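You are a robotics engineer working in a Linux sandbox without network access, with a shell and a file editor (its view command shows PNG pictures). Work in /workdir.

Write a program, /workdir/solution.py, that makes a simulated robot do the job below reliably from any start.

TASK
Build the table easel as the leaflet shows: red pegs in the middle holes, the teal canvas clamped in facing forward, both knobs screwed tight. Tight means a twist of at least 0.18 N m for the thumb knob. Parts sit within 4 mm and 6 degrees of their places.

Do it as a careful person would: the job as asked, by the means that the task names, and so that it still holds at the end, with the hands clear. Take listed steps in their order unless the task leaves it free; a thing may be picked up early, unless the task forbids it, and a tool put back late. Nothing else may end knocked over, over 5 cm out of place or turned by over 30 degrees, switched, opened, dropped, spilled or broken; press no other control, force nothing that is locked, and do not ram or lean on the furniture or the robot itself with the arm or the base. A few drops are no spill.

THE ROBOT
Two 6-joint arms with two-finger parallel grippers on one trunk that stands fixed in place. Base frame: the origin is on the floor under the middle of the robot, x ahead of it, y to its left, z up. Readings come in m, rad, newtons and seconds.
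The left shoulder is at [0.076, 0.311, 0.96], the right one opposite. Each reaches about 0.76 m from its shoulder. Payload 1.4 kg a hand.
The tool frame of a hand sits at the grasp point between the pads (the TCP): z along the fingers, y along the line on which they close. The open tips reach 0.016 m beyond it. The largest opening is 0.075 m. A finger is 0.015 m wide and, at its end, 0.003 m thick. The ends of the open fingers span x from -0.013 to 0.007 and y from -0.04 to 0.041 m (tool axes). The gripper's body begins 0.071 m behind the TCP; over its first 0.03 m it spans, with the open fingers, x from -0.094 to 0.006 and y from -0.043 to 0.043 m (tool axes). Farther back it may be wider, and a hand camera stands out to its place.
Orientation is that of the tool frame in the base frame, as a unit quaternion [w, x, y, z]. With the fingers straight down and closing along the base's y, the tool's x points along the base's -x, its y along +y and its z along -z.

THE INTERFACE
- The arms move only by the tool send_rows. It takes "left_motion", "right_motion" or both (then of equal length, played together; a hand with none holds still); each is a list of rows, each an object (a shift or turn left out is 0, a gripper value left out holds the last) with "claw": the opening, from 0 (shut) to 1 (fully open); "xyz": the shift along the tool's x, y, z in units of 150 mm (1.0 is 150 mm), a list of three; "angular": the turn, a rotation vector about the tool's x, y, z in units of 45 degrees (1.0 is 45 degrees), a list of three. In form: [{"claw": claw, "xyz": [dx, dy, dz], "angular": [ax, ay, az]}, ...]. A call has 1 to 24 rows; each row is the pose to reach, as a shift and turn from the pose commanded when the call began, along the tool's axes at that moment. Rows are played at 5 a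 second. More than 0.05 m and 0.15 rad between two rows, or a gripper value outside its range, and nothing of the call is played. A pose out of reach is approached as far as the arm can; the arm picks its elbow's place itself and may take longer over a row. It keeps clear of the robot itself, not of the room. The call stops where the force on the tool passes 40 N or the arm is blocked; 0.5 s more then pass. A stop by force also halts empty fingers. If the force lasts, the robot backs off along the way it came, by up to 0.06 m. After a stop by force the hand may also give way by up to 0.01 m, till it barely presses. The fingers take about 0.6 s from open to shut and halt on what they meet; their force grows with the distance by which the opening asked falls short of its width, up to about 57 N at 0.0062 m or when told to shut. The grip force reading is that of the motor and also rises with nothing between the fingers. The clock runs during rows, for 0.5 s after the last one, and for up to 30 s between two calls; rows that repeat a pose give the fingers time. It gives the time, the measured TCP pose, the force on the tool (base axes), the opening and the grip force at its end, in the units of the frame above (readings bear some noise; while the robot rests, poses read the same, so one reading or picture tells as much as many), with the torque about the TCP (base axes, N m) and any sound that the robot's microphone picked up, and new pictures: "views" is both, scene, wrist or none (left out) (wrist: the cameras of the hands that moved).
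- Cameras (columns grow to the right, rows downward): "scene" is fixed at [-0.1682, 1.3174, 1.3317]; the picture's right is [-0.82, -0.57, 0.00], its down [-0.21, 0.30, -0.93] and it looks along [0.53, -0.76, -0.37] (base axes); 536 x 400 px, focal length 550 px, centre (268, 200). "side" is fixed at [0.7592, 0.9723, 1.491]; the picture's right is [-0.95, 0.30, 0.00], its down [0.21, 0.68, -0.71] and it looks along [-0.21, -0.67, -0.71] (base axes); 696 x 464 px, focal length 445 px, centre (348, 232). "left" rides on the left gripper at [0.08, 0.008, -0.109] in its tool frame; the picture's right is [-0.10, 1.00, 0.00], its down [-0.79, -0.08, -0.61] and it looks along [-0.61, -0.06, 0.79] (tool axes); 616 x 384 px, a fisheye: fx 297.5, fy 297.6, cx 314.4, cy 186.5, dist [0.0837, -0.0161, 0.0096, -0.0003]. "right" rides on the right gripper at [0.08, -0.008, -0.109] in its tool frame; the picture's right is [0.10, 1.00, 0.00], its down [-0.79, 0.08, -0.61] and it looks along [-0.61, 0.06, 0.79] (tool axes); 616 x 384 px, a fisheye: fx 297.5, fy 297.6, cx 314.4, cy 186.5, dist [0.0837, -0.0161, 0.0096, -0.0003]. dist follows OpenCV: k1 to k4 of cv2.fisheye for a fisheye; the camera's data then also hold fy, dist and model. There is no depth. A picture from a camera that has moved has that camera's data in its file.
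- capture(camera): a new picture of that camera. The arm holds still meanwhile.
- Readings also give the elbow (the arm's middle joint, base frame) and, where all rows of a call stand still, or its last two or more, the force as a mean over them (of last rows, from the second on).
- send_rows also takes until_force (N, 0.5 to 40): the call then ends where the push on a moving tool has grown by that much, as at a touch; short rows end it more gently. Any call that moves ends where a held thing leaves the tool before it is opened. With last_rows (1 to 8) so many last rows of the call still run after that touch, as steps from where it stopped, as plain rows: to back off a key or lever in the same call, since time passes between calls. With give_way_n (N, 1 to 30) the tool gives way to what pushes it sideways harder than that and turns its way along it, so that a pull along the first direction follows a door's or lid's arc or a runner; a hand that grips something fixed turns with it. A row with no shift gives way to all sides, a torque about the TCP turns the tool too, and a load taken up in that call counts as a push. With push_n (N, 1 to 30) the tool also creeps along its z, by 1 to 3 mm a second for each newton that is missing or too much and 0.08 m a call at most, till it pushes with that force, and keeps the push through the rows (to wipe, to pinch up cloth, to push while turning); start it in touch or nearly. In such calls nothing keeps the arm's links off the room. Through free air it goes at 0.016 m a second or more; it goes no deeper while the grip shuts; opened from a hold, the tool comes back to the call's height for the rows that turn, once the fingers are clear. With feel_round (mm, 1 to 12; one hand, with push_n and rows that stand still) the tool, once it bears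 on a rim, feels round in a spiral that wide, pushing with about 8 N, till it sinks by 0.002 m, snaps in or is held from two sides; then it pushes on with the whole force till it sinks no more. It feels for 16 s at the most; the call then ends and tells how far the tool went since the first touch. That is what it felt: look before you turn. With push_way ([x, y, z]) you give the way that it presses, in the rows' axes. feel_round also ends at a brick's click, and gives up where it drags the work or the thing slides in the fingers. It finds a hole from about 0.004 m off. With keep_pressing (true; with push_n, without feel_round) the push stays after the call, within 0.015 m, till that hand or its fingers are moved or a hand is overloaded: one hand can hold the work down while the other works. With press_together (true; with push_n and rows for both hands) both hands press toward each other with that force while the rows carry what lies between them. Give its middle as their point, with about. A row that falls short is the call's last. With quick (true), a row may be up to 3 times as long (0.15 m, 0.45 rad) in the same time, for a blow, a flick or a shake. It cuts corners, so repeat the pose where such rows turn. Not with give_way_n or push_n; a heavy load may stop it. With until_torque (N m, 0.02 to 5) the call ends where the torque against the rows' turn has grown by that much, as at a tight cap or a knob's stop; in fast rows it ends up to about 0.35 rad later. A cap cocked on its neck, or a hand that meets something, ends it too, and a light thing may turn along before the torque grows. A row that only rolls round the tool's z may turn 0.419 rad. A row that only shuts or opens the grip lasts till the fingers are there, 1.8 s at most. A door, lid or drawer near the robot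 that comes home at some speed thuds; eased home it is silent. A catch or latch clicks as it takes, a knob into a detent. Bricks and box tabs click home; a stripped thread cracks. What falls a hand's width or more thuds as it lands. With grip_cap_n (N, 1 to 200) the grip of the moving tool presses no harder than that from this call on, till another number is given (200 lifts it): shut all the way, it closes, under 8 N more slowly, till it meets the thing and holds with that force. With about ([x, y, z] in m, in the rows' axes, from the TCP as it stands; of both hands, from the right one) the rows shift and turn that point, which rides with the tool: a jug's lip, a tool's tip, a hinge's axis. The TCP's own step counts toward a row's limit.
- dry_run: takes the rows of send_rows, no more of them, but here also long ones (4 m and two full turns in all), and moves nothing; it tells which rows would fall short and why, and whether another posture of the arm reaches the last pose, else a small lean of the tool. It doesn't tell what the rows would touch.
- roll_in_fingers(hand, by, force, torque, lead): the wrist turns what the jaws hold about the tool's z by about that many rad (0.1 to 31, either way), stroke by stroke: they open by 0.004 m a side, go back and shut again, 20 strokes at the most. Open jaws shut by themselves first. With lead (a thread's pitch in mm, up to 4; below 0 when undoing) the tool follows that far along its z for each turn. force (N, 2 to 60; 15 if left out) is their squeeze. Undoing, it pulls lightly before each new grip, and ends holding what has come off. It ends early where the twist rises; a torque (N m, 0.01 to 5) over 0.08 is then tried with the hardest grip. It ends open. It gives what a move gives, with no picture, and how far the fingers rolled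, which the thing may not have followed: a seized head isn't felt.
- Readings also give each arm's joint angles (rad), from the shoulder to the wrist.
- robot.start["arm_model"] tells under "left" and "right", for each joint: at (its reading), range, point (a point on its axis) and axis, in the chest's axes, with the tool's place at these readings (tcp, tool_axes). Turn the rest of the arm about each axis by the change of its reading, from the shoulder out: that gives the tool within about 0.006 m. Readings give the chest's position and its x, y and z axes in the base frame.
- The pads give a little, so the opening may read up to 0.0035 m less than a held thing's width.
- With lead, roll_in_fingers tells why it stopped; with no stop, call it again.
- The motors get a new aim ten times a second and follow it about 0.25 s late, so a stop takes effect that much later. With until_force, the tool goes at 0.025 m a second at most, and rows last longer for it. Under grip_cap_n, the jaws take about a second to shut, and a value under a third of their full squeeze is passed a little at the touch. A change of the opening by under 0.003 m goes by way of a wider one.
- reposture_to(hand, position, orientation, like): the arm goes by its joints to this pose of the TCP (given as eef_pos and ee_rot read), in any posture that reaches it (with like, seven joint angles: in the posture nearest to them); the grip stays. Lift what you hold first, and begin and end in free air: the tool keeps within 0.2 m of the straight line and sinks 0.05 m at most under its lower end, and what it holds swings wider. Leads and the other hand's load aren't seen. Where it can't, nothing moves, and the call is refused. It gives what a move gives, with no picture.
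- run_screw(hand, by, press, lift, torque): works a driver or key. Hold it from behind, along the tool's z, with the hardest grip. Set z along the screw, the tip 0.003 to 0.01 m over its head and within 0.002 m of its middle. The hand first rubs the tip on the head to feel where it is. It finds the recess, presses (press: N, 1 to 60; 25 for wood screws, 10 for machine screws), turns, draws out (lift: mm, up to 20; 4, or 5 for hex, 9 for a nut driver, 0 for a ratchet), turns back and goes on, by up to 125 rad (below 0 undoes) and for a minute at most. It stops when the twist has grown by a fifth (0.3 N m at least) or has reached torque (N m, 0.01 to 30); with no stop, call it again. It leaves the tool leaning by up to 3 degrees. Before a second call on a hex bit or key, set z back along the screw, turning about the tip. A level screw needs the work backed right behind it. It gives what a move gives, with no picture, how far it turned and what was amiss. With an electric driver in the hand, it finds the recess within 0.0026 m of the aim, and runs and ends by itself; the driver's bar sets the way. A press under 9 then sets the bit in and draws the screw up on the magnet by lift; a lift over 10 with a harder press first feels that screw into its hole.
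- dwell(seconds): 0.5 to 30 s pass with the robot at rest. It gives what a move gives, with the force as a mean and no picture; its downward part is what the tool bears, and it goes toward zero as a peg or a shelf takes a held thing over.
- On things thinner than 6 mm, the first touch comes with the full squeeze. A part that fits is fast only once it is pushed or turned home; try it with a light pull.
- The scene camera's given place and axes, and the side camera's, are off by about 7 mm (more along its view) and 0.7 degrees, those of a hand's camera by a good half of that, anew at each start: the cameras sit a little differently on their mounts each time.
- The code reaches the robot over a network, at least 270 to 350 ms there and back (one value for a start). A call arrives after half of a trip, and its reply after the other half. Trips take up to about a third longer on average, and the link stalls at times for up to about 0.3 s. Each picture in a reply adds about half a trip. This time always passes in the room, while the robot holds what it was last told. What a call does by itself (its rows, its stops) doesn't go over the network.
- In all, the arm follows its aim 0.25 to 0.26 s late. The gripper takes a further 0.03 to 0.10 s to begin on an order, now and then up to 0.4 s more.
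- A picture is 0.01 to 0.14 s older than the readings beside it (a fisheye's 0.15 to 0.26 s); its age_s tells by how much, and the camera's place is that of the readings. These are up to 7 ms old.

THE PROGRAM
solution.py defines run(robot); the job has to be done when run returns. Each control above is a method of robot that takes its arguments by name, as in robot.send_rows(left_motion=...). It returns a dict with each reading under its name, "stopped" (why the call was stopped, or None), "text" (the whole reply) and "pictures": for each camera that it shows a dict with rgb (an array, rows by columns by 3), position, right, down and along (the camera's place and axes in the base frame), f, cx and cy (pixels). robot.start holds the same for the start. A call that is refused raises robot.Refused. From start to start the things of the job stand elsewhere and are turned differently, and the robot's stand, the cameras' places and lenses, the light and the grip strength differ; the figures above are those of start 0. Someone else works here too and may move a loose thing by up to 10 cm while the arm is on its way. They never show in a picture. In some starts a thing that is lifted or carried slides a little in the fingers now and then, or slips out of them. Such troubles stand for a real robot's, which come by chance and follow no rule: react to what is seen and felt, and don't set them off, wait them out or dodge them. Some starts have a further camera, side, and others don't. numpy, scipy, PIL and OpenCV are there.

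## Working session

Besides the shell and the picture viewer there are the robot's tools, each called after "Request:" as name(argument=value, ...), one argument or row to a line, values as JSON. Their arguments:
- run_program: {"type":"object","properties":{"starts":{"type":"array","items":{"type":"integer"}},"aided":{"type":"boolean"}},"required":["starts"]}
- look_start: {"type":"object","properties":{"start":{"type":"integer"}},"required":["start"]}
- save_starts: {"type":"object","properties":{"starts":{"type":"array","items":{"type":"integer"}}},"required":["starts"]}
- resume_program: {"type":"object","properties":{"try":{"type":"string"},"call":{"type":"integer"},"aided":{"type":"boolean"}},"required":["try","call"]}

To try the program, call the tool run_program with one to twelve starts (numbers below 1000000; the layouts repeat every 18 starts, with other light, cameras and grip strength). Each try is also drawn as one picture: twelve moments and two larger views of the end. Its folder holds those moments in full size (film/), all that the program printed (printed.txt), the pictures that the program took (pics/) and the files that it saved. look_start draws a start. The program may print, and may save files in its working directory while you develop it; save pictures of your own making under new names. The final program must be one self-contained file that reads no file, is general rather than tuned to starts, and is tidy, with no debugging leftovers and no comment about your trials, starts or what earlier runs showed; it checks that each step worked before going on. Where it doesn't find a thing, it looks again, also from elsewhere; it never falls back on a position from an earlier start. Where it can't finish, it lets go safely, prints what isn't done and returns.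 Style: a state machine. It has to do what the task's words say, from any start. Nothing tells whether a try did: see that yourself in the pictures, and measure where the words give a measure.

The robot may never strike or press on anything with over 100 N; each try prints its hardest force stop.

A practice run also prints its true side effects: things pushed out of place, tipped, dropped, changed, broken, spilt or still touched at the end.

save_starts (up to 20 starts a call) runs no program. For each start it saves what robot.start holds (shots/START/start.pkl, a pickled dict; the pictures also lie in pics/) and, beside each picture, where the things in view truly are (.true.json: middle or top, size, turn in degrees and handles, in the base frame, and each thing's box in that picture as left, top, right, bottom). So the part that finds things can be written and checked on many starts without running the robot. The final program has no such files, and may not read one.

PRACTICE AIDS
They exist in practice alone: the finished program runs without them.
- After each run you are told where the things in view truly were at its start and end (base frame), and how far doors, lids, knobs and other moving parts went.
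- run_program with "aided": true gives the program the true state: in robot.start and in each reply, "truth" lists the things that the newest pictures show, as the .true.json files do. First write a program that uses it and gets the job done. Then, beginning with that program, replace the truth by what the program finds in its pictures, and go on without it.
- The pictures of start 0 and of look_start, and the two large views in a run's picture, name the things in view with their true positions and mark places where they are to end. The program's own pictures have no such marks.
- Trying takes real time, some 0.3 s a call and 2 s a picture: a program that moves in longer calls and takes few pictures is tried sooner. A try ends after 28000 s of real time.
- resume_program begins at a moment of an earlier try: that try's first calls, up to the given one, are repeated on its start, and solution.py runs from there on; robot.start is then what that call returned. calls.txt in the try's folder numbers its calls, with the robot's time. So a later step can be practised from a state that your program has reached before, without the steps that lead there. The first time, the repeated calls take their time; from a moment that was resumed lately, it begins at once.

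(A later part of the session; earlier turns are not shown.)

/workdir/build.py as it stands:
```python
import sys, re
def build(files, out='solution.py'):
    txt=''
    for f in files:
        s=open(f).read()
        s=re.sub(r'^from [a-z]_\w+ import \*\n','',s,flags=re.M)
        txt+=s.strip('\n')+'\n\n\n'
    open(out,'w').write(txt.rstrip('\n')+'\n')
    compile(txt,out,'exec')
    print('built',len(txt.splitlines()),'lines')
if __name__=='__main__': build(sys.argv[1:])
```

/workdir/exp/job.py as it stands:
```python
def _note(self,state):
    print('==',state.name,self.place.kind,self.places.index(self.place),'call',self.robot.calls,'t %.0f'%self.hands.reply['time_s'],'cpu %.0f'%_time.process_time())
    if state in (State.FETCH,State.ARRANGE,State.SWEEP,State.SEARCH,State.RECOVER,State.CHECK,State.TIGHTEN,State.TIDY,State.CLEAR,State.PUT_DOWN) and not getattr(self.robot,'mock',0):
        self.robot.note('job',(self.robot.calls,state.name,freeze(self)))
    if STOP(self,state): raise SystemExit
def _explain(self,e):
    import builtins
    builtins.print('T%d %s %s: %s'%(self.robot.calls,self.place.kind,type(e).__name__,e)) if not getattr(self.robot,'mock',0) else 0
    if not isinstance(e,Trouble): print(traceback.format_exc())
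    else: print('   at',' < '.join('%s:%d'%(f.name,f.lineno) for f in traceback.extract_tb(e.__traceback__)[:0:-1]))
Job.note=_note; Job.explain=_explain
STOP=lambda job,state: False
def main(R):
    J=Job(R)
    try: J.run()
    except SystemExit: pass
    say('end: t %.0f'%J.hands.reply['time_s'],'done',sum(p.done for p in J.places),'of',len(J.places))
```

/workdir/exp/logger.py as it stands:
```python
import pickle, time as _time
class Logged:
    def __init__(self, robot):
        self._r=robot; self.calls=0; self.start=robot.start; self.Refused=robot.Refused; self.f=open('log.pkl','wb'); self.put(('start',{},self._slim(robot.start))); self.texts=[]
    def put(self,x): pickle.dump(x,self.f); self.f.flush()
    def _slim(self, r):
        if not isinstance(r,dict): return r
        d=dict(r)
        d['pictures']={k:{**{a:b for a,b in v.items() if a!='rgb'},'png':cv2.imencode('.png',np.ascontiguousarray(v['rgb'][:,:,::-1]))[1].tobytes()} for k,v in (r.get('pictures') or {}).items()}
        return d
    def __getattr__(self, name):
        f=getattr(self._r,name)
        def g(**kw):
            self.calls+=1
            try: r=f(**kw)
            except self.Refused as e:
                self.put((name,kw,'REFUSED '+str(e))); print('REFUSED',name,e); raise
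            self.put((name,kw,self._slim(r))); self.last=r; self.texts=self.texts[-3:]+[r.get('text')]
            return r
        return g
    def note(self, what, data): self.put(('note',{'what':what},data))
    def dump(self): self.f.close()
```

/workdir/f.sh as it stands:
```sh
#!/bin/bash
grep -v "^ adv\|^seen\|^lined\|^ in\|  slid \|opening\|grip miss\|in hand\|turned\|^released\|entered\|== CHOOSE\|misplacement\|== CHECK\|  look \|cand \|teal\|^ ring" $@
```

```bash
cd /workdir; ./f.sh tmp/dry9.txt | grep -v "== FIT\|route . [0-4]\.\|easel at" | cut -c1-150 | sed -n '1,12p;28,110p'
```

```text
== SURVEY upright 0 call 2 t 7 cpu 110
== SWEEP upright 0 call 2 t 7 cpu 110
  far [('knob', array([ 725.0,   26.0,  750.0]))]
   plan knob 2 [4 9] to 703 -171 -164 worth 0.38
  take upright 1.05 left 59 skew 0 [ 373.9  279.4  747.0]
== SWEEP upright 0 call 13 t 38 cpu 117
  far [('knob', array([ 725.0,   26.0,  750.0]))]
   plan knob 2 [5 9] to 703 -171 -164 worth 0.38
  take upright 1.38 left 56 skew 0 
== SWEEP upright 0 call 18 t 50 cpu 120
  far [('knob', array([ 725.0,   26.0,  750.0]))]
   plan knob 2 [5 9] to 703 -171 -164 worth 0.38
  take upright 1.34 left 19 skew 0 
== FETCH peg 2 call 76 t 236 cpu 135
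  fetch peg 0.84 False
  take peg 0.87 right 8 skew 0 [ 394.3 -231.8  747.0]
== FETCH peg 2 call 88 t 268 cpu 143
  fetch peg 0.84 False
  take peg 1.09 left 34 skew 0 
== FETCH peg 3 call 106 t 321 cpu 149
  fetch peg 0.83 False
  take peg 0.87 right 9 skew 0 [ 471.7 -244.5  747.0]
== FETCH peg 3 call 119 t 360 cpu 153
  fetch peg 0.83 False
  take peg 1.07 right 34 skew 0 
== FETCH ledge 4 call 134 t 403 cpu 158
  fetch ledge -1.00 False
== ARRANGE ledge 4 call 134 t 403 cpu 158
   way 15 [ 486.0  211.0] 59 2 []
  slide left 9 15 of 15
== FETCH ledge 4 call 159 t 462 cpu 177
  fetch ledge 0.90 True
  take ledge 0.56 left 51 skew 0 
== FETCH canvas 5 call 187 t 546 cpu 184
  fetch canvas 0.81 False
== ARRANGE canvas 5 call 187 t 546 cpu 185
   way 1 [ 486.0  210.9] 59 0 []
   way 6 [ 501.0  285.9] 69 2 []
  slide right 9 6 of 6
== FETCH canvas 5 call 201 t 578 cpu 218
  fetch canvas 0.81 True
  take canvas 0.62 left 17 skew 24 
   route None 5.5 s [  30.0   22.2]
   route None 6.0 s [  30.0   28.1]
   route None 4.1 s [  30.0   18.7]
   route None 4.0 s [  30.0   18.3]
   route None 4.4 s [  30.0   21.2]
== FETCH clamp 6 call 220 t 635 cpu 251
  fetch clamp 0.84 False
  take clamp 1.20 left 85 skew 0 
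== FETCH rail 7 call 246 t 709 cpu 255
  fetch rail 0.88 False
  take rail 1.24 left 2 skew 0 
== FETCH knob 8 call 265 t 767 cpu 263
  fetch knob 0.95 False
  take knob 1.11 right 3 skew 0 [ 509.0 -211.7  740.0]
== FETCH knob 8 call 277 t 799 cpu 268
  fetch knob 0.95 False
  take knob 1.31 left 11 skew 0 
== TIGHTEN knob 8 call 297 t 860 cpu 274
  stroke left [   0.0  150.0   15.0]
== FETCH knob 9 call 316 t 916 cpu 276
  fetch knob 0.97 False
Trouble while trying to pick up the next part: no hand can bring the knob to its place
   at unblock:288 < fetch:267
== RECOVER knob 9 call 316 t 916 cpu 278
== FETCH knob 9 call 316 t 916 cpu 278
  fetch knob 0.97 False
== ARRANGE knob 9 call 316 t 916 cpu 279
   way 10 [ 501.4  152.5] 79 0 []
   way 10 [ 501.4  152.5] 99 0 []
   way 10 [ 456.4  152.5] 89 0 []
   way 10 [ 546.4  152.5] 89 0 []
   way 7 [ 501.4  197.5] 79 0 []
   way 10 [ 501.4  152.5] 119 0 []
   way 10 [ 546.4  152.5] 109 0 []
   way 7 [ 546.4  197.5] 79 0 []
   way 7 [ 501.4  197.5] 99 0 []
   way 7 [ 456.4  197.5] 89 0 []
   way 9 [ 591.4  167.5] 89 0 []
   way 7 [ 546.4  197.5] 99 0 []
  slide left 49 10 of 10
   route 4 7.0 s [  15.2   -0.6]
== FETCH knob 9 call 333 t 951 cpu 323
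  fetch knob 0.92 True
Trouble while trying to pick up the next part: no hand can bring the knob to its place
   at unblock:288 < fetch:267
== RECOVER knob 9 call 333 t 951 cpu 324
== FETCH knob 9 call 335 t 954 cpu 324
  fetch knob 0.92 False
Trouble while trying to pick up the next part: no hand can bring the knob to its place
   at unblock:288 < fetch:267
== RECOVER knob 9 call 335 t 954 cpu 326
== FETCH knob 9 call 335 t 954 cpu 326
  fetch knob 0.92 False
```

```bash
cd /workdir; wc -l src/*.py exp/*.py *.py; cat b.sh; ls
```

```text
   164 src/a_geom.py
   151 src/b_shapes.py
   108 src/c_parts.py
   221 src/d_vision.py
   307 src/e_belief.py
   319 src/f_motion.py
    87 src/g_survey.py
   211 src/ga_finding.py
   350 src/h_plans.py
   170 src/i_stand.py
   226 src/j_hands.py
   240 src/k_fitting.py
   135 src/l_screwing.py
   225 src/m_pushing.py
   476 src/n_job.py
    74 exp/base.py
    49 exp/common.py
    49 exp/dev.py
    70 exp/e1.py
    11 exp/e10.py
    11 exp/e11.py
    74 exp/e12.py
    44 exp/e13.py
    38 exp/e14.py
    19 exp/e2.py
    16 exp/e3.py
    15 exp/e4.py
    31 exp/e5.py
    55 exp/e6.py
    21 exp/e7.py
     7 exp/e8.py
     3 exp/e9.py
    17 exp/job.py
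    22 exp/logger.py
    11 build.py
    94 bundle.py
    49 cad.py
    32 cadp.py
    83 dev.py
    37 dry.py
     5 ed.py
    24 kin0.py
    54 lg.py
    13 mk2.py
    12 mk_layouts.py
    30 mock.py
    16 q1.py
  2465 solution.py
    42 sv.py
    11 t.py
    16 t1.py
    28 t10.py
    23 t11.py
     9 t12.py
    17 t13.py
     9 t14.py
    13 t15.py
    11 t16.py
    17 t17.py
     6 t2.py
    36 t3.py
    31 t4.py
    48 t5.py
    31 t6.py
    19 t7.py
    20 t8.py
    20 t9.py
     9 truth.py
     9 view.py
  7366 total
#!/bin/bash
cd /workdir; python3 build.py src/*.py exp/logger.py exp/dev.py exp/job.py $@
b.sh
build.py
bundle.py
cad.py
cadp.py
dev.py
dry.py
ed.py
exp
f.sh
kin0.py
lg.py
mk2.py
mk_layouts.py
mock.py
old
pics
q1.py
runs
shots
solution.py
src
start0
sv.py
t.py
t1.py
t10.py
t11.py
t12.py
t13.py
t14.py
t15.py
t16.py
t17.py
t2.py
t3.py
t4.py
t5.py
t6.py
t7.py
t8.py
t9.py
tmp
truth.py
view.py
```

```bash
cd /workdir; cat src/n_job.py
```

```text
from m_pushing import *

# ---------------------------------------------------------------- the job, as a state machine

MOST_TROUBLES, MOST_STEPS = 9, 40
DEPTH_ALLOWED, SIDE_ALLOWED, TURN_ALLOWED = 0.0025, 0.0025, rad(4)


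class State(enum.Enum):
    """Each state is the method of Job with its name, and returns the next state."""
    SURVEY = "find all things on the table"
    CHOOSE = "decide what is to be done next"
    SEARCH = "look for a thing that is not where it was"
    SWEEP = "push a part to where a hand can take it"
    ARRANGE = "slide the easel to where the hands can work on it"
    CLEAR = "move a part out of the way"
    FETCH = "pick up the next part"
    PUT_DOWN = "put a held part back on the table"
    FIT = "put the held part into its place"
    CHECK = "see whether the part is home, and push it home if not"
    TIGHTEN = "screw a knob tight"
    TIDY = "push a block back to where it stood"
    INSPECT = "look the finished easel over"
    RECOVER = "get the hands free after a trouble"
    LEAVE = "let go, take the hands away and report"
    DONE = "done"


class Job:
    def __init__(self, robot):
        self.robot, self.hands = robot, Hands(robot)
        self.belief, self.planner, self.arms = self.hands.belief, self.hands.planner, self.hands.arms
        self.steps = leaflet_steps()
        self.places = sum(self.steps, [])
        self.place, self.hold, self.fitting, self.obstacle = self.places[0], None, None, None
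        self.shunned, self.keep_out, self.goal, self.arranged = [], [], None, False
        self.count = collections.Counter()

    def run(self):
        state = State.SURVEY
        while state is not State.DONE:
            self.count["steps", self.place] += 1
            self.note(state)  #D
            try:
                state = getattr(self, state.name.lower())()
            except Exception as trouble:
                print(f"Trouble while trying to {state.value}: {trouble}")
                self.explain(trouble)  #D
                self.count["troubles", self.place] += 1
                state = State.LEAVE if self.worn_out() else State.RECOVER

    def worn_out(self):
        return (self.count["troubles", self.place] > MOST_TROUBLES
                or self.count["steps", self.place] > MOST_STEPS * (1 + (self.place is self.places[0])))

    # ---- what is known

    def held(self):
        return next((body for body in self.belief.bodies if isinstance(body.parent, Arm)), None)

    def lost(self):
        return [body for body in self.belief.bodies
                if body.missed >= LOST and body.kind != "leaflet" and body is not self.held()]

    def loose(self, kind):
        return [body for body in self.belief.all(kind) if body.parent is None]

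    def loose_parts(self, without):
        return [body for body in self.planner.movable(without) if body.kind != "foot"]

    def open_places(self):
        """The places of the leaflet's current step that are still to be done."""
        return next(filter(None, ([place for place in step if not place.done] for step in self.steps)), [])

    def is_home(self, place):
        offset, angle = misplacement(place.body, place)
        print("  misplacement", place.kind, offset * 1e3, "%.1f" % np.degrees(angle))  #D
        side = max(abs(offset[0]), abs(offset[1]) - 0.001) * (place.kind == "canvas")
        return offset[2] < DEPTH_ALLOWED and side < SIDE_ALLOWED and (angle < TURN_ALLOWED or place.kind in ROUND)

    def gone_by_then(self, body):
        """What will be out of the way, or can be moved away, when the body's turn comes."""
        later = body.kind in ("clamp", "rail", "knob", "cup")
        return self.planner.movable(body) + self.belief.all("canvas") * later

    def out_of_reach(self):
        """The parts that no hand can pick up where they lie."""
        return [body for kind in ("canvas", "peg", "clamp", "rail", "knob", "cup") for body in self.loose(kind)
                if best_worth(self.planner.all_picks(body, self.gone_by_then(body))) < 0.35]

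    def strayed_blocks(self):
        return [block for block in self.belief.bodies if "block" in block.kind
                and homeness(block, block.pose) < 0 and not self.belief.riders(block)]

    # ---- looking

    def survey(self):
        hands, belief = self.hands, self.belief
        views = []
        if not belief.bodies:
            if hands.reply is self.robot.start:
                views = [View(self.arms, hand, self.robot.start["pictures"][hand]) for hand in HANDS]
            for view in views:
                belief.seat_camera(view)
            for arm in list(self.arms.values())[::-1]:
                hands.park(hands.other(arm))
                for posture in SURVEY[arm.hand]:
                    hands.travel(arm, rad(posture))
                    views.append(hands.picture(arm))
        for count in (0, 4, 6):
            views += hands.cover(table_points(belief, WHOLE_TABLE), count)
            missing = take_stock(belief, views)
            hands.read(hands.reply)
            if not set(missing) - {"leaflet", "peg block"}:
                for body in belief.bodies:
                    body.home = body.pose
                self.count["surveyed"] += 1
                return State.CHOOSE
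        raise Trouble("not found: " + ", ".join(missing))

    def search(self):
        hands, belief = self.hands, self.belief
        body = max(self.lost(), key=lambda b: (b.kind == "foot", b.shape.radius))
        place = next((p for p in self.places if p.body is body), None)
        if not place and body.kind == self.place.kind and norm(body.middle - self.seat(self.place)[:3, 3]) < 0.25:
            place = self.place
        views = []
        if place:
            arm = min(self.arms.values(), key=lambda a: norm(body.middle - arm_base(a.hand)))
            views = hands.views_of(arm, [belief.foot, body], self.seat(place)[:3, 3])
        x, y, _ = body.middle
        for region in ((x - 0.15, x + 0.15, y - 0.15, y + 0.15), WHOLE_TABLE):
            views += hands.cover(table_points(belief, region), 3 if region is not WHOLE_TABLE else 8)
            margin = body.shape.radius * vec(-1, 1, -1, 1)
            found = find_again(belief, views, body, region + margin, place)
            hands.read(hands.reply)
            if found:
                break
        print("  search", body.kind, found, body.middle * 1e3, "on easel" * (body.parent is belief.foot), tr(hands.robot.last, body.kind))  #D
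        body.missed = 0
        if place:
            place.body, place.done = body if body.parent is belief.foot else None, place.done and body.parent is belief.foot
        if not found and body.kind == self.place.kind:
            raise Trouble(f"the {body.kind} is nowhere to be seen")
        return State.CHOOSE

    # ---- deciding

    def seat(self, place):
        return self.belief.foot.pose @ place.local

    def choose(self):
        if not self.count["surveyed"]:
            return State.SURVEY
        if self.worn_out():
            return State.LEAVE
        if self.lost():
            return State.SEARCH
        places = self.open_places()
        if places and self.place not in places:
            self.place, self.shunned = places[0], []
        if self.place is self.places[0] and not self.count["swept"] and not any(p.body for p in self.places):
            return State.SWEEP
        if self.held():
            return State.PUT_DOWN
        if places and self.place.body:
            return State.TIGHTEN if self.place.kind == "knob" else State.CHECK
        if self.strayed_blocks() and self.count["tidied"] < 8:
            return State.TIDY
        return State.FETCH if places else State.INSPECT

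    # ---- getting parts and easel within reach

    def sweep(self):
        stick, far = self.held(), self.out_of_reach()
        print("  far", [(b.kind, b.middle * 1e3) for b in far])  #D
        sets = [[Pusher(arm, grasp) for grasp in STICK_GRASPS] for arm in self.arms.values()]
        held = [Pusher(stick.parent, self.hands.as_held(stick).grasp)] if stick else None
        for pushers, lenient in ([(held, False), (held, True)] * bool(stick)
                                 + [(pushers, lenient) for lenient in (False, True) for pushers in sets]):
            for body in far * (self.count["pushes"] < 20):
                pushes = self.freeing_push(body, pushers, lenient)
                if pushes:
                    self.count["pushes"] += 1
                    uses = sorted((Hold(push.arm, push.pusher.grasp, np.eye(4), push.worth + 0.3) for push in pushes),
                                  key=lambda hold: -hold.worth)
                    if pushers is held:
                        pushes[0].make(self.hands)
                    elif stick:
                        self.put_away(stick, uses)
                    elif not self.take(self.loose("upright"), uses, STICK_GRASPS):
                        continue
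                    return State.CHOOSE
        self.count["swept"] += 1
        return State.CHOOSE

    def freeing_push(self, body, pushers, lenient):
        """A push toward where the body can be picked up; if lenient, once other parts are gone."""
        belief = self.belief
        pushed = belief.all("canvas block")[0] if body.kind == "canvas" else body
        offset = inv(pushed.pose) @ body.pose
        gone = [b for b in self.gone_by_then(body) if lenient or b.kind in ("canvas", "upright", "ledge")]
        obstacles = belief.placed([body, pushed, *gone, *self.arms.values()])

        def worth_at(poses):
            worth = pick_worth(body.kind, poses @ offset, obstacles)
            return worth if pushed is body else np.where(worth > 0, 2 + worth + 2 * homeness(pushed, poses), -1)

        return next_push(belief, pushed, pushers, worth_at, 6 if lenient else 3)

    def take(self, bodies, uses, more=()):
        """Pick one of the bodies up with one of these holds, or else put it where that can be
        done. Tells whether either was possible."""
        planner = self.planner
        picks = {body: planner.all_picks(body) + (planner.picks(body, body.pose, choices=more) if more else [])
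                 for body in bodies}
        options = [(*pair, None, body) for body in bodies for pair in planner.pairs(picks[body], uses)[:1]]
        if max((option[0] for option in options), default=0) < 0.8:
            for body in bodies:
                stop = picks[body] and not self.direct(body.kind) and planner.stopover(body, picks[body], uses)
                if stop:
                    options.append((stop[0] - 0.2 - 0.3 * self.count["stops", body], *stop[1:], body))
        if not options:
            return False
        worth, hold, spot, body = max(options, key=lambda option: option[0])
        print("  take", body.kind, "%.2f" % worth, hold.arm.hand, (GRASPS[body.kind] + list(more)).index(hold.grasp), "skew %.0f" % np.degrees(hold.skew), "" if spot is None else spot[:3, 3] * 1e3)  #D
        self.pick(body, hold)
        if spot is not None:
            self.count["stops", body] += 1
            self.hands.set_down(body, spot)
        return True

    def direct(self, kind):
        """Whether such a part should go to the easel without being set down on the way. The canvas
        should, as it could topple; each dead end calls for the other way."""
        return (self.count["dead ends", kind] + (kind == "canvas")) % 2 == 1

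    def pick(self, body, hold):
        self.hold = body, hold.arm, hold.grasp
        self.hands.pick(body, hold)

    def put_away(self, body, uses):
        held = [self.hands.as_held(body)]
        stop = (self.planner.stopover(body, held, uses)
                or self.planner.stopover(body, held, self.planner.any_hold(body.kind) + held))
        if not stop:
            raise Trouble(f"there is no spot on the table for the {body.kind}")
        self.hands.set_down(body, stop[2])

    def put_down(self):
        body = self.held()
        uses = self.planner.fittings(body, self.place) if body.kind == self.place.kind else []
        self.put_away(body, uses or self.planner.any_hold(body.kind))
        return State.CHOOSE

    def fetch(self):
        planner, bodies = self.planner, self.loose(self.place.kind)
        options = {place: planner.fittings(bodies[0], place) for place in self.open_places() if not place.body}
        if best_worth(options[self.place]) < 0.35 < max(map(best_worth, options.values())):
            self.place = max(options, key=lambda place: best_worth(options[place]))
        uses, arranged, self.arranged = options[self.place], self.arranged, False
        print("  fetch", self.place.kind, "%.2f" % best_worth(uses), arranged)  #D
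        if not arranged and self.prospect(lenient=True) < 0:
            return State.ARRANGE
        if best_worth(uses) > 0.2 and self.take(bodies, uses):
            return State.FIT if self.held() else State.CHOOSE
        return self.unblock(bodies)

    def unblock(self, bodies):
        """Find what keeps the hands from picking up or from fitting a part, and have it moved."""
        planner, options = self.planner, []
        for body in bodies:
            picks = planner.all_picks(body, planner.movable(body))
            uses = planner.fittings(body, self.place, ignored=self.loose_parts(body))
            paths = pick_path(body.pose), fit_path(self.place, self.seat(self.place))
            ways = [(worth, pick, next(use for use in uses if (use.arm, use.grasp) == (pick.arm, pick.grasp)))
                    for worth, pick in planner.pairs(picks, uses)[:8]]
            if not self.direct(body.kind):
                ways += [(min(pick.worth, use.worth) - 0.2, pick, use) for pick in picks[:4] for use in uses[:2]]
            for worth, *holds in ways:
                blockers = [b for hold, path in zip(holds, paths) for b in planner.blockers(body, hold, path)
                            if b.kind != "foot" or path is paths[0]]
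                if blockers:
                    zones = [swept_by(hold, path) for hold, path in zip(holds, paths)]
                    options.append((worth - 0.3 * len(blockers), blockers, zones))
        if not options:
            self.count["dead ends", self.place.kind] += 1
            raise Trouble(f"no hand can bring the {self.place.kind} to its place")
        _, blockers, zones = max(options, key=lambda option: option[0])
        self.obstacle, self.goal = min(blockers, key=lambda b: (b.kind != "foot", b.middle[0])), None
        self.keep_out = zones[0] + zones[1] * (self.obstacle.kind != "foot")
        return State.ARRANGE if self.obstacle.kind == "foot" else State.CLEAR

    def clear(self):
        body, planner = self.obstacle, self.planner
        picks = planner.all_picks(body)
        stop = picks and planner.stopover(body, picks, planner.any_hold(body.kind), self.keep_out)
        print("  clear", body.kind, stop and stop[2][:3, 3] * 1e3)  #D
        if not stop:
            self.shunned += [self.goal] if self.goal is not None else []
            raise Trouble(f"the {body.kind} is in the way and cannot be moved")
        self.pick(body, stop[1])
        self.hands.set_down(body, stop[2])
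        return State.CHOOSE

    def prospect(self, lenient):
        """Above 0 if the current place can be worked on with the easel standing as it does;
        if lenient, once the loose parts are moved out of the way."""
        planner, place = self.planner, self.place
        body = place.body or self.loose(place.kind)[0]
        if place.kind == "knob":
            stroke = Screwing(self.hands, body, place).best_stroke()
            if place.body or stroke.length < 1.6 * SHORTEST_STROKE:
                return stroke.length - 1.6 * SHORTEST_STROKE
        ignored = self.loose_parts(body) * lenient
        uses = planner.fittings(body, place, ignored=ignored)
        if self.direct(place.kind):
            return max([worth for body in self.loose(place.kind)
                        for worth, _ in planner.pairs(planner.all_picks(body, ignored), uses)] + [0]) - 0.35
        return best_worth(uses) - 0.35

    def reach(self, place, body):
        """How the stand of the easel suits this place, and the picking up of this body for it."""
        tools = fitting_tools(place, self.places[:self.places.index(place)])
        tools, zones = {arm: tools for arm in self.arms.values()}, {}
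        picks = self.planner.all_picks(body, self.planner.movable(body)) if body else []
        for arm in tools if picks else []:
            if self.direct(place.kind):
                mine = [pick for pick in picks if pick.arm is arm and any(pick.grasp is t[0] for t in tools[arm])]
                tools[arm] = [tool for tool in tools[arm] if any(pick.grasp is tool[0] for pick in mine)]
                zones[arm] = mine and swept_by(mine[0], pick_path(body.pose))
            elif norm((body.middle - arm_base(picks[0].arm.hand))[:2]) > 0.58:
                zones[arm] = swept_by(picks[0], pick_path(body.pose))
        return Reach(tools, zones)

    def best_way(self, stands):
        """The way to a stand that suits the current place, if possible with nothing to move aside."""
        foot, options = self.belief.foot, []
        todo = [self.place] + [place for place in self.places if not place.done and place is not self.place]
        now, loose = foot.local, {kind: iter(sorted(self.loose(kind), key=lambda b: b.middle[0])) for kind in GRASPS}
        reaches = [self.reach(place, None if place.body else next(loose[place.kind], None)) for place in todo]
        keep_out, self.keep_out = self.keep_out * (self.obstacle is foot), []
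        for way in itertools.islice(stands.ways(reaches, self.shunned, keep_out), 12):
            foot.local = way[-1]
            try:
                merit = sum(self.prospect(lenient) > 0 for lenient in (True, False))
            finally:
                foot.local = now
            print("   way", len(way), way[-1][:2, 3] * 1e3, "%.0f" % np.degrees(yaw_of(way[-1])), merit, [b.kind for b in stands.in_the_way(way)])  #D
            options.append((merit - 0.15 * len(options), way))
            if merit == 2:
                break
        if not options:
            raise Trouble("the easel cannot be slid to a better stand")
        return max(options, key=lambda option: option[0])[1]

    def arrange(self):
        foot, planner = self.belief.foot, self.planner
        stands = Stands(self.belief, foot)
        way = self.best_way(stands)
        self.goal, blockers = way[-1], stands.in_the_way(way)
        swept = [(shape, T @ local) for T in way[::2] + way[-1:] for shape, local in stands.easel]
        while len(way) > 1 and not blockers:
            found = sliding_hold(planner, foot, way)
            if not found:
                found = sliding_hold(planner, foot, way, planner.movable(foot))
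                blockers = found and planner.blockers(foot, found[0], pick_path(foot.pose) + way[:found[1]])
                if not blockers:
                    self.shunned.append(way[-1])
                    raise Trouble("no hand can slide the easel that way")
                swept += swept_by(found[0], way[:found[1]])
                break
            hold, count = found
            print("  slide", hold.arm.hand, GRASPS["foot"].index(hold.grasp), count, "of", len(way))  #D
            self.hold = foot, hold.arm, hold.grasp
            self.hands.slide(foot, hold, way[:count])
            way = way[count - 1:]
            if apart(foot.pose, way[0])[0] > 0.015 or apart(foot.pose, way[0])[1] > rad(10):
                return State.CHOOSE
        if blockers:
            self.obstacle, self.keep_out = min(blockers, key=lambda b: b.middle[0]), swept
            return State.CLEAR
        self.arranged = True
        return State.CHOOSE

    # ---- building

    def fit(self):
        self.fitting = (Screwing if self.place.kind == "knob" else Fitting)(self.hands, self.held(), self.place)
        self.fitting.install()
        return State.CHOOSE

    def check(self):
        place = self.place
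        self.fitting = Fitting(self.hands, place.body, place)
        if not self.is_home(place):
            self.fitting.look_over()
        if self.is_home(place) or self.count["reseated", place] == 3:
            place.done = True
        elif place.body.missed < LOST:
            self.count["reseated", place] += 1
            self.fitting.reseat()
        return State.CHOOSE

    def tighten(self):
        self.fitting = Screwing(self.hands, self.place.body, self.place)
        try:
            self.fitting.tighten()
        except Unsuited:
            self.shunned.append(self.belief.foot.pose)
            return State.ARRANGE
        self.place.done = True
        return State.CHOOSE

    def tidy(self):
        block = self.strayed_blocks()[0]
        self.count["tidied"] += 1
        for arm in sorted(self.arms.values(), key=lambda a: norm(block.middle - arm_base(a.hand))):
            for push in next_push(self.belief, block, [Pusher(arm)], lambda poses: homeness(block, poses) - 0.1):
                push.make(self.hands)
                return State.CHOOSE
        return State.CHOOSE

    def inspect(self):
        belief = self.belief
        for arm in self.arms.values():
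            self.hands.park(self.hands.other(arm))
            self.hands.views_of(arm, [belief.foot, belief.all("canvas")[0]], belief.all("canvas")[0].middle, 1)
        amiss = [place for place in self.places if not self.is_home(place) or place.body.missed >= LOST]
        self.count["inspections"] += 1
        if amiss and self.count["inspections"] < 3:
            for place in amiss:
                place.done = False
            return State.CHOOSE
        return State.LEAVE

    # ---- when something has gone wrong, and at the end

    def recover(self):
        hands, belief, body, fitting = self.hands, self.belief, self.held(), self.fitting
        if self.hold:
            self.planner.failed[self.hold] += 1
        self.hold = self.fitting = None
        if body and body.parent.opening < 0.004:
            belief.put(body, None, laid_flat(body, body.pose), ON_TABLE)
            body.missed = LOST
        elif body and fitting and fitting.body is body and fitting.entered:
            fitting.release()
        elif body and fitting and fitting.body is body and fitting.at_entry():
            fitting.back_out(HOVER)
        for arm in self.arms.values():
            if hands.room(arm).gaps(arm.q)[0] < 0.012:
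                if not belief.held(arm):
                    hands.jaws_to(arm, opening_for(arm.opening, 0.005))
                hands.withdraw(arm)
        if fitting and fitting.body is self.held():
            self.count["retries", body] += 1
            if self.count["retries", body] % (4 if body.kind == "canvas" else 2):
                return State.FIT
        return State.CHOOSE

    def leave(self):
        for step in (self.recover, lambda: self.held() and self.put_down(),
                     *(functools.partial(self.hands.park, arm) for arm in self.arms.values())):
            try:
                step()
            except Exception as trouble:
                print(f"Trouble while leaving: {trouble}")
        undone = [place.kind for place in self.places if not place.done or not self.is_home(place)]
        undone += [f"{block.kind} back in its place" for block in self.strayed_blocks()]
        print("Not done: " + ", ".join(undone) if undone else "The easel is built.")
        return State.DONE


def run(robot):
    Job(robot).run()
```

```bash
cd /workdir; cat src/m_pushing.py
```

```text
from l_screwing import *

# ---------------------------------------------------------------- pushing things along the table

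STRIDE, STRIDES = 0.01, 10
STAND_OFF = 0.007
STICK_GRASPS = [g for z in (0.22, 0.19, 0.16)
                for g in grasps(vec(0, 0, z), EX, EY, (30, 15, 0, -15, -30), 0.005, 0.020)
                if g.T[2, 0] < 0]


def planar(points):
    """Points on the table as complex numbers."""
    return points[..., 0] + 1j * points[..., 1]


def spatial(z, height=0.0):
    return np.stack([np.real(z), np.imag(z), np.full(np.shape(z), height)], -1)


def ground_poses(z, u):
    """Poses on the table from places and headings."""
    poses = np.tile(np.eye(4), np.shape(z) + (1, 1))
    poses[..., :3, :3], poses[..., :3, 3] = axis_turns(2, np.angle(u)), spatial(z, TABLE_Z)
    return poses


def ground_of(body):
    T = laid_flat(body, body.pose) @ inv(LYING[body.kind])
    return planar(T[:3, 3]), planar(T[:3, 0])


class Pushes:
    """The pushes that a lying thing can be given, and the places and headings that they take it
    to, stride by stride, all in its own frame. A push off its middle turns it."""

    def __init__(self, kind):
        shape = SHAPES[kind]
        points = planar(apply(LYING[kind], shape.probes))
        centre = planar(apply(LYING[kind], vec(0, 0, 0.008) if kind == "peg" else shape.middle))
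        self.outline = points[np.unique(np.round(points / 0.012), return_index=True)[1]]
        count, rows = 24 if kind in ("knob", "cup") else 4, []
        for way in np.exp(2j * np.pi * np.arange(count) / count):
            extent = (points - centre) / way
            for share in (-0.8, -0.4, 0, 0.4, 0.8) if extent.imag.max() > 0.05 else (0,):
                rows.append((way * (extent.real.min() + 1j * share * extent.imag.max()), way))
        contact, self.ways = np.array(rows).T
        self.contacts, z, u, track = centre + contact, centre, 1, []
        for _ in range(STRIDES):
            arm = u * contact
            spin = STRIDE * (arm.conj() * self.ways).imag / (np.abs(arm) ** 2 + 0.8 * shape.radius ** 2)
            z, u = z + STRIDE * self.ways - 1j * spin * arm, u * np.exp(1j * spin)
            track.append((z - u * centre, u))
        self.places, self.headings = np.transpose(track, (1, 2, 0))
        self.tips = self.contacts[:, None] + self.ways[:, None] * (STRIDE * np.arange(STRIDES + 1) - 0.016)
        self.sticking = np.abs(np.angle(self.headings)) < rad(32)
        self.openers = self.sticking.copy()

    def first_of(self, belief, body, worth_at, pusher, most):
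        """The first of a few pushes that take the body to where it is worth something, as its
        number and its strides; None if there are no such pushes."""
        grid = clearance_map(belief.placed([body, *belief.riders(body), *belief.arms.values()]))

        def room(z):
            return clearance_at(grid, z.real, z.imag)

        z, u = (np.array([value]) for value in ground_of(body))
        needed = min(0.008, room(z + u * self.outline).min() - 0.002)
        cost, first, seen = np.zeros(1), None, []
        for _ in range(most):
            z, u = z[:, None, None], u[:, None, None]
            Z, U, tips = z + u * self.places, u * self.headings, z + u * self.tips
            gaps = room(Z[..., None] + U[..., None] * self.outline).min(-1)
            free = (room(tips) > 0.017) & (np.abs(tips - planar(arm_base(pusher.arm.hand))) < pusher.reach)
            free = free[..., :1] & free[..., 1:] & (gaps > needed) & (belief.table.depth(spatial(Z, TABLE_Z)) < -0.06)
            n, m, k = np.nonzero(np.cumprod(free & (self.openers if first is None else self.sticking), -1))
            tolls = np.cumsum(STRIDE * (1 + 3 * np.clip(1 - gaps / 0.02, 0, 1)), -1)
            cost, first = cost[n] + 0.1 + tolls[n, m, k], np.c_[m, k] if first is None else first[n]
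            z, u = Z[n, m, k], U[n, m, k]
            keys = np.round(z / 0.012) + 1000 * np.round(np.angle(u) / 0.2)
            order = np.argsort(cost)
            keep = order[np.unique(keys[order], return_index=True)[1]]
            keep = belief.random.permutation(keep[~np.isin(keys[keep], seen)])[:1200]
            z, u, cost, first, seen = z[keep], u[keep], cost[keep], first[keep], np.r_[seen, keys[keep]]
            if not len(z):
                return None
            worth = worth_at(ground_poses(z, u) @ LYING[body.kind])
            if worth.max() > 0:
                best = np.argmax(np.where(worth > 0, worth - 2 * cost, -np.inf))
                print("   plan", body.kind, _ + 1, first[best], "to %.0f %.0f %.0f" % (z[best].real * 1e3, z[best].imag * 1e3, np.degrees(np.angle(u[best]))), "worth %.2f" % worth[best])  #D
                return first[best]
        return None


def pick_worth(kind, poses, obstacles):
    """For each pose of a lying part, by how much a hand is at ease picking it up there."""
    opening = opening_for(GRASPS[kind][0].width, 0.01)
    tools, costs = map(np.array, zip(*[(tool, grasp.cost) for grasp in GRASPS[kind]
                                       for tool in level_tools(kind, grasp)]))
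    usable = hand_gaps(poses[0] @ tools, opening, [], True) > 0.004
    tools, costs = poses[:, None] @ tools[usable], costs[usable]
    worth = ease(np.maximum(*(nominal_spare(hand, tools) for hand in HANDS))) - costs
    result = np.full(len(poses), -1.0)
    for best in np.argsort(-worth, axis=1).T[:12:2]:
        k = np.flatnonzero((worth[np.arange(len(poses)), best] > 0.6) & (result <= 0))
        gaps = np.min([shape_gap(shape, tools[k, best[k]], still, T, 0.02) for still, T in obstacles
                       for shape in (jaws(round(opening * 1000)), PALM, CAMERA)], axis=0)
        result[k] = np.where(gaps > 0.01, worth[k, best[k]] - 0.6 + 15 * (gaps - 0.01), -1)
    return result


class Pusher:
    """What an arm pushes with: an upright in this grasp, or else its shut fingers."""

    def __init__(self, arm, grasp=None):
        self.arm, self.grasp = arm, grasp
        self.shape, self.local = (SHAPES["upright"], inv(grasp.T)) if grasp else (jaws(0), np.eye(4))
        self.reach = 0.82 if grasp else 0.69

    def stances(self, point, way):
        """Poses of the tool that have the tip at this point of the table, each with its cost."""
        out, found = unit((point - arm_base(self.arm.hand)) * vec(1, 1, 0)), []
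        if self.grasp:
            for lean, quarter in itertools.product(rad((0, 10, 20, 30)), range(4)):
                up = EZ * np.cos(lean) - out * np.sin(lean)
                T = frame(point, up, np.cross(np.cross(EZ, way), up)) @ turn(EZ, quarter * np.pi / 2)
                found.append((T @ shift(0, 0, -0.005), 0.8 * abs(up @ way) + 0.3 * lean + 0.1 * (quarter % 2)))
        else:
            for tilt, roll in itertools.product(rad((15, 30, 42, 52)), rad((-45, 0, 45))):
                T = frame(point, out * np.sin(tilt) - EZ * np.cos(tilt), np.cross(EZ, out)) @ turn(EZ, roll)
                found.append((T @ shift(0, 0, 0.003 - TIP_REACH), 0.1 * abs(roll)))
        poses, costs = map(np.array, zip(*found))
        poses[:, 2, 3] += (0.0025 if self.grasp else 0.009) - lowest(self.shape, poses)
        return poses @ inv(self.local), costs


class Push:
    """One push of a body. tool is the pose in which the pusher first touches it, and worth is
    below 0 if the arm cannot make the push."""

    def __init__(self, belief, body, pushes, number, stride, pusher):
        self.belief, self.body, self.pusher, self.arm = belief, body, pusher, pusher.arm
        z, u = ground_of(body)
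        self.start, self.way = body.middle, spatial(u * pushes.ways[number])
        self.length, self.worth, self.tool = STRIDE * (stride + 1), -1.0, None
        self.motion = (ground_poses(z + u * pushes.places[number, stride], u * pushes.headings[number, stride])
                       @ inv(ground_poses(z, u)))
        self.moving = [body] + belief.riders(body)
        tools, costs = pusher.stances(spatial(z + u * pushes.contacts[number], TABLE_Z), self.way)
        reachable = self.arm.solve(tools)[1] > 0
        for tool, cost in zip(tools[reachable], costs[reachable]):
            worth, tool = self.judge(tool)
            if worth > 0 and worth - cost > self.worth:
                self.worth, self.tool = worth - cost, tool

    def path(self, tool):
        """The tool's poses: over the start, at the start, at the end and over the end."""
        before, rise = -STAND_OFF * self.way, 0.035 * EZ
        return np.array([moved(tool, step) for step in (
            before + rise, before, self.length * self.way, self.length * self.way + before + rise)])

    def judge(self, tool):
        pusher, body = self.pusher, self.body
        tools = np.array([moved(tool, -back * self.way) for back in np.arange(0, 0.04, 0.001)])
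        tool = tools[np.argmax(shape_gap(pusher.shape, tools @ pusher.local, body.shape, body.pose, 0.01) > 0)]
        Q, spare = self.arm.solve(self.path(tool))
        if spare.min() < 0.08:
            return -1.0, tool
        load = pusher.grasp and (pusher.shape, pusher.local)
        opening = pusher.grasp.width if pusher.grasp else 0.0
        rest = self.belief.placed(self.moving + list(self.belief.arms.values()))
        gap = min(Room(self.arm, opening, rest, load).gaps(np.vstack([Q, (Q[1] + Q[2]) / 2]), True).min(),
                  Room(self.arm, opening, placed_as(self.moving), load).gaps(Q[:2], True).min() + 0.002)
        return (float(ease(spare.min())) if gap > 0.005 else -1.0), tool

    def make(self, hands):
        """Come down behind the body, push it while the other hand watches, and see where it is."""
        arm, body, belief = self.arm, self.body, self.belief
        stick, watcher = belief.held(arm), arm
        hands.go(arm, self.path(self.tool)[0], speed=0.12, opening=None if stick else 0.0)
        if stick:
            hands.look(arm, stick)
            ends = [self.start, apply(self.motion, self.start)]
            if hands.watch(hands.other(arm), ends, [body, stick], self.path(self.tool)):
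                watcher = hands.other(arm)
        for k in (0, 1, 1):
            fit = hands.look(watcher, body)
            if fit.lines > 10 and fit.quality < NO_FIT or norm(body.middle - self.start) > 0.015:
                hands.lose(body, "is not where it was")
            hands.hover(arm, self.path(self.corrected())[k])
        print("  push", body.kind, arm.hand, self.way * 10, "%.0f" % (self.length * 1e3), body.middle * 1e3, tr(hands.robot.last, body.kind))  #D
        path = self.path(self.corrected())
        poses = [self.motion @ b.pose for b in self.moving]
        try:
            hands.glide(arm, path[2], 0.003)
        finally:
            for b, T in zip(self.moving, poses):
                belief.put(b, None, T, ON_TABLE + self.length * vec(0.1, 0.1, 0, 0, 0, 2))
        hands.glide(arm, moved(path[2], -STAND_OFF * self.way), 0.003)
        hands.line(arm, path[3])
        if hands.look(watcher, body).quality < FAIR_FIT:
            body.missed = LOST
        print("  pushed", body.middle * 1e3, "off", delta(poses[0], body.pose), tr(hands.robot.last, body.kind), stick and delta(self.pusher.local, stick.local))  #D

    def corrected(self):
        """The tool's first touch, with the body and the stick as they have now been seen."""
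        stick, tool = self.belief.held(self.arm), moved(self.tool, self.body.middle - self.start)
        if stick:
            return moved(tool, (tool @ self.pusher.local)[:3, 3] - (tool @ stick.local)[:3, 3])
        return tool


def next_push(belief, body, pushers, worth_at, most=6):
    """The next of up to so many pushes that bring the body to where it is worth something, once
    for each of these pushers of one arm that can make it."""
    pushes = Pushes(body.kind)
    for _ in range(8):
        first = pushes.first_of(belief, body, worth_at, pushers[0], most)
        if first is None:
            break
        options = [Push(belief, body, pushes, *first, pusher) for pusher in pushers]
        if any(push.worth > 0 for push in options):
            return [push for push in options if push.worth > 0]
        pushes.openers[first[0], first[1] // 2:] = False
    return []
```

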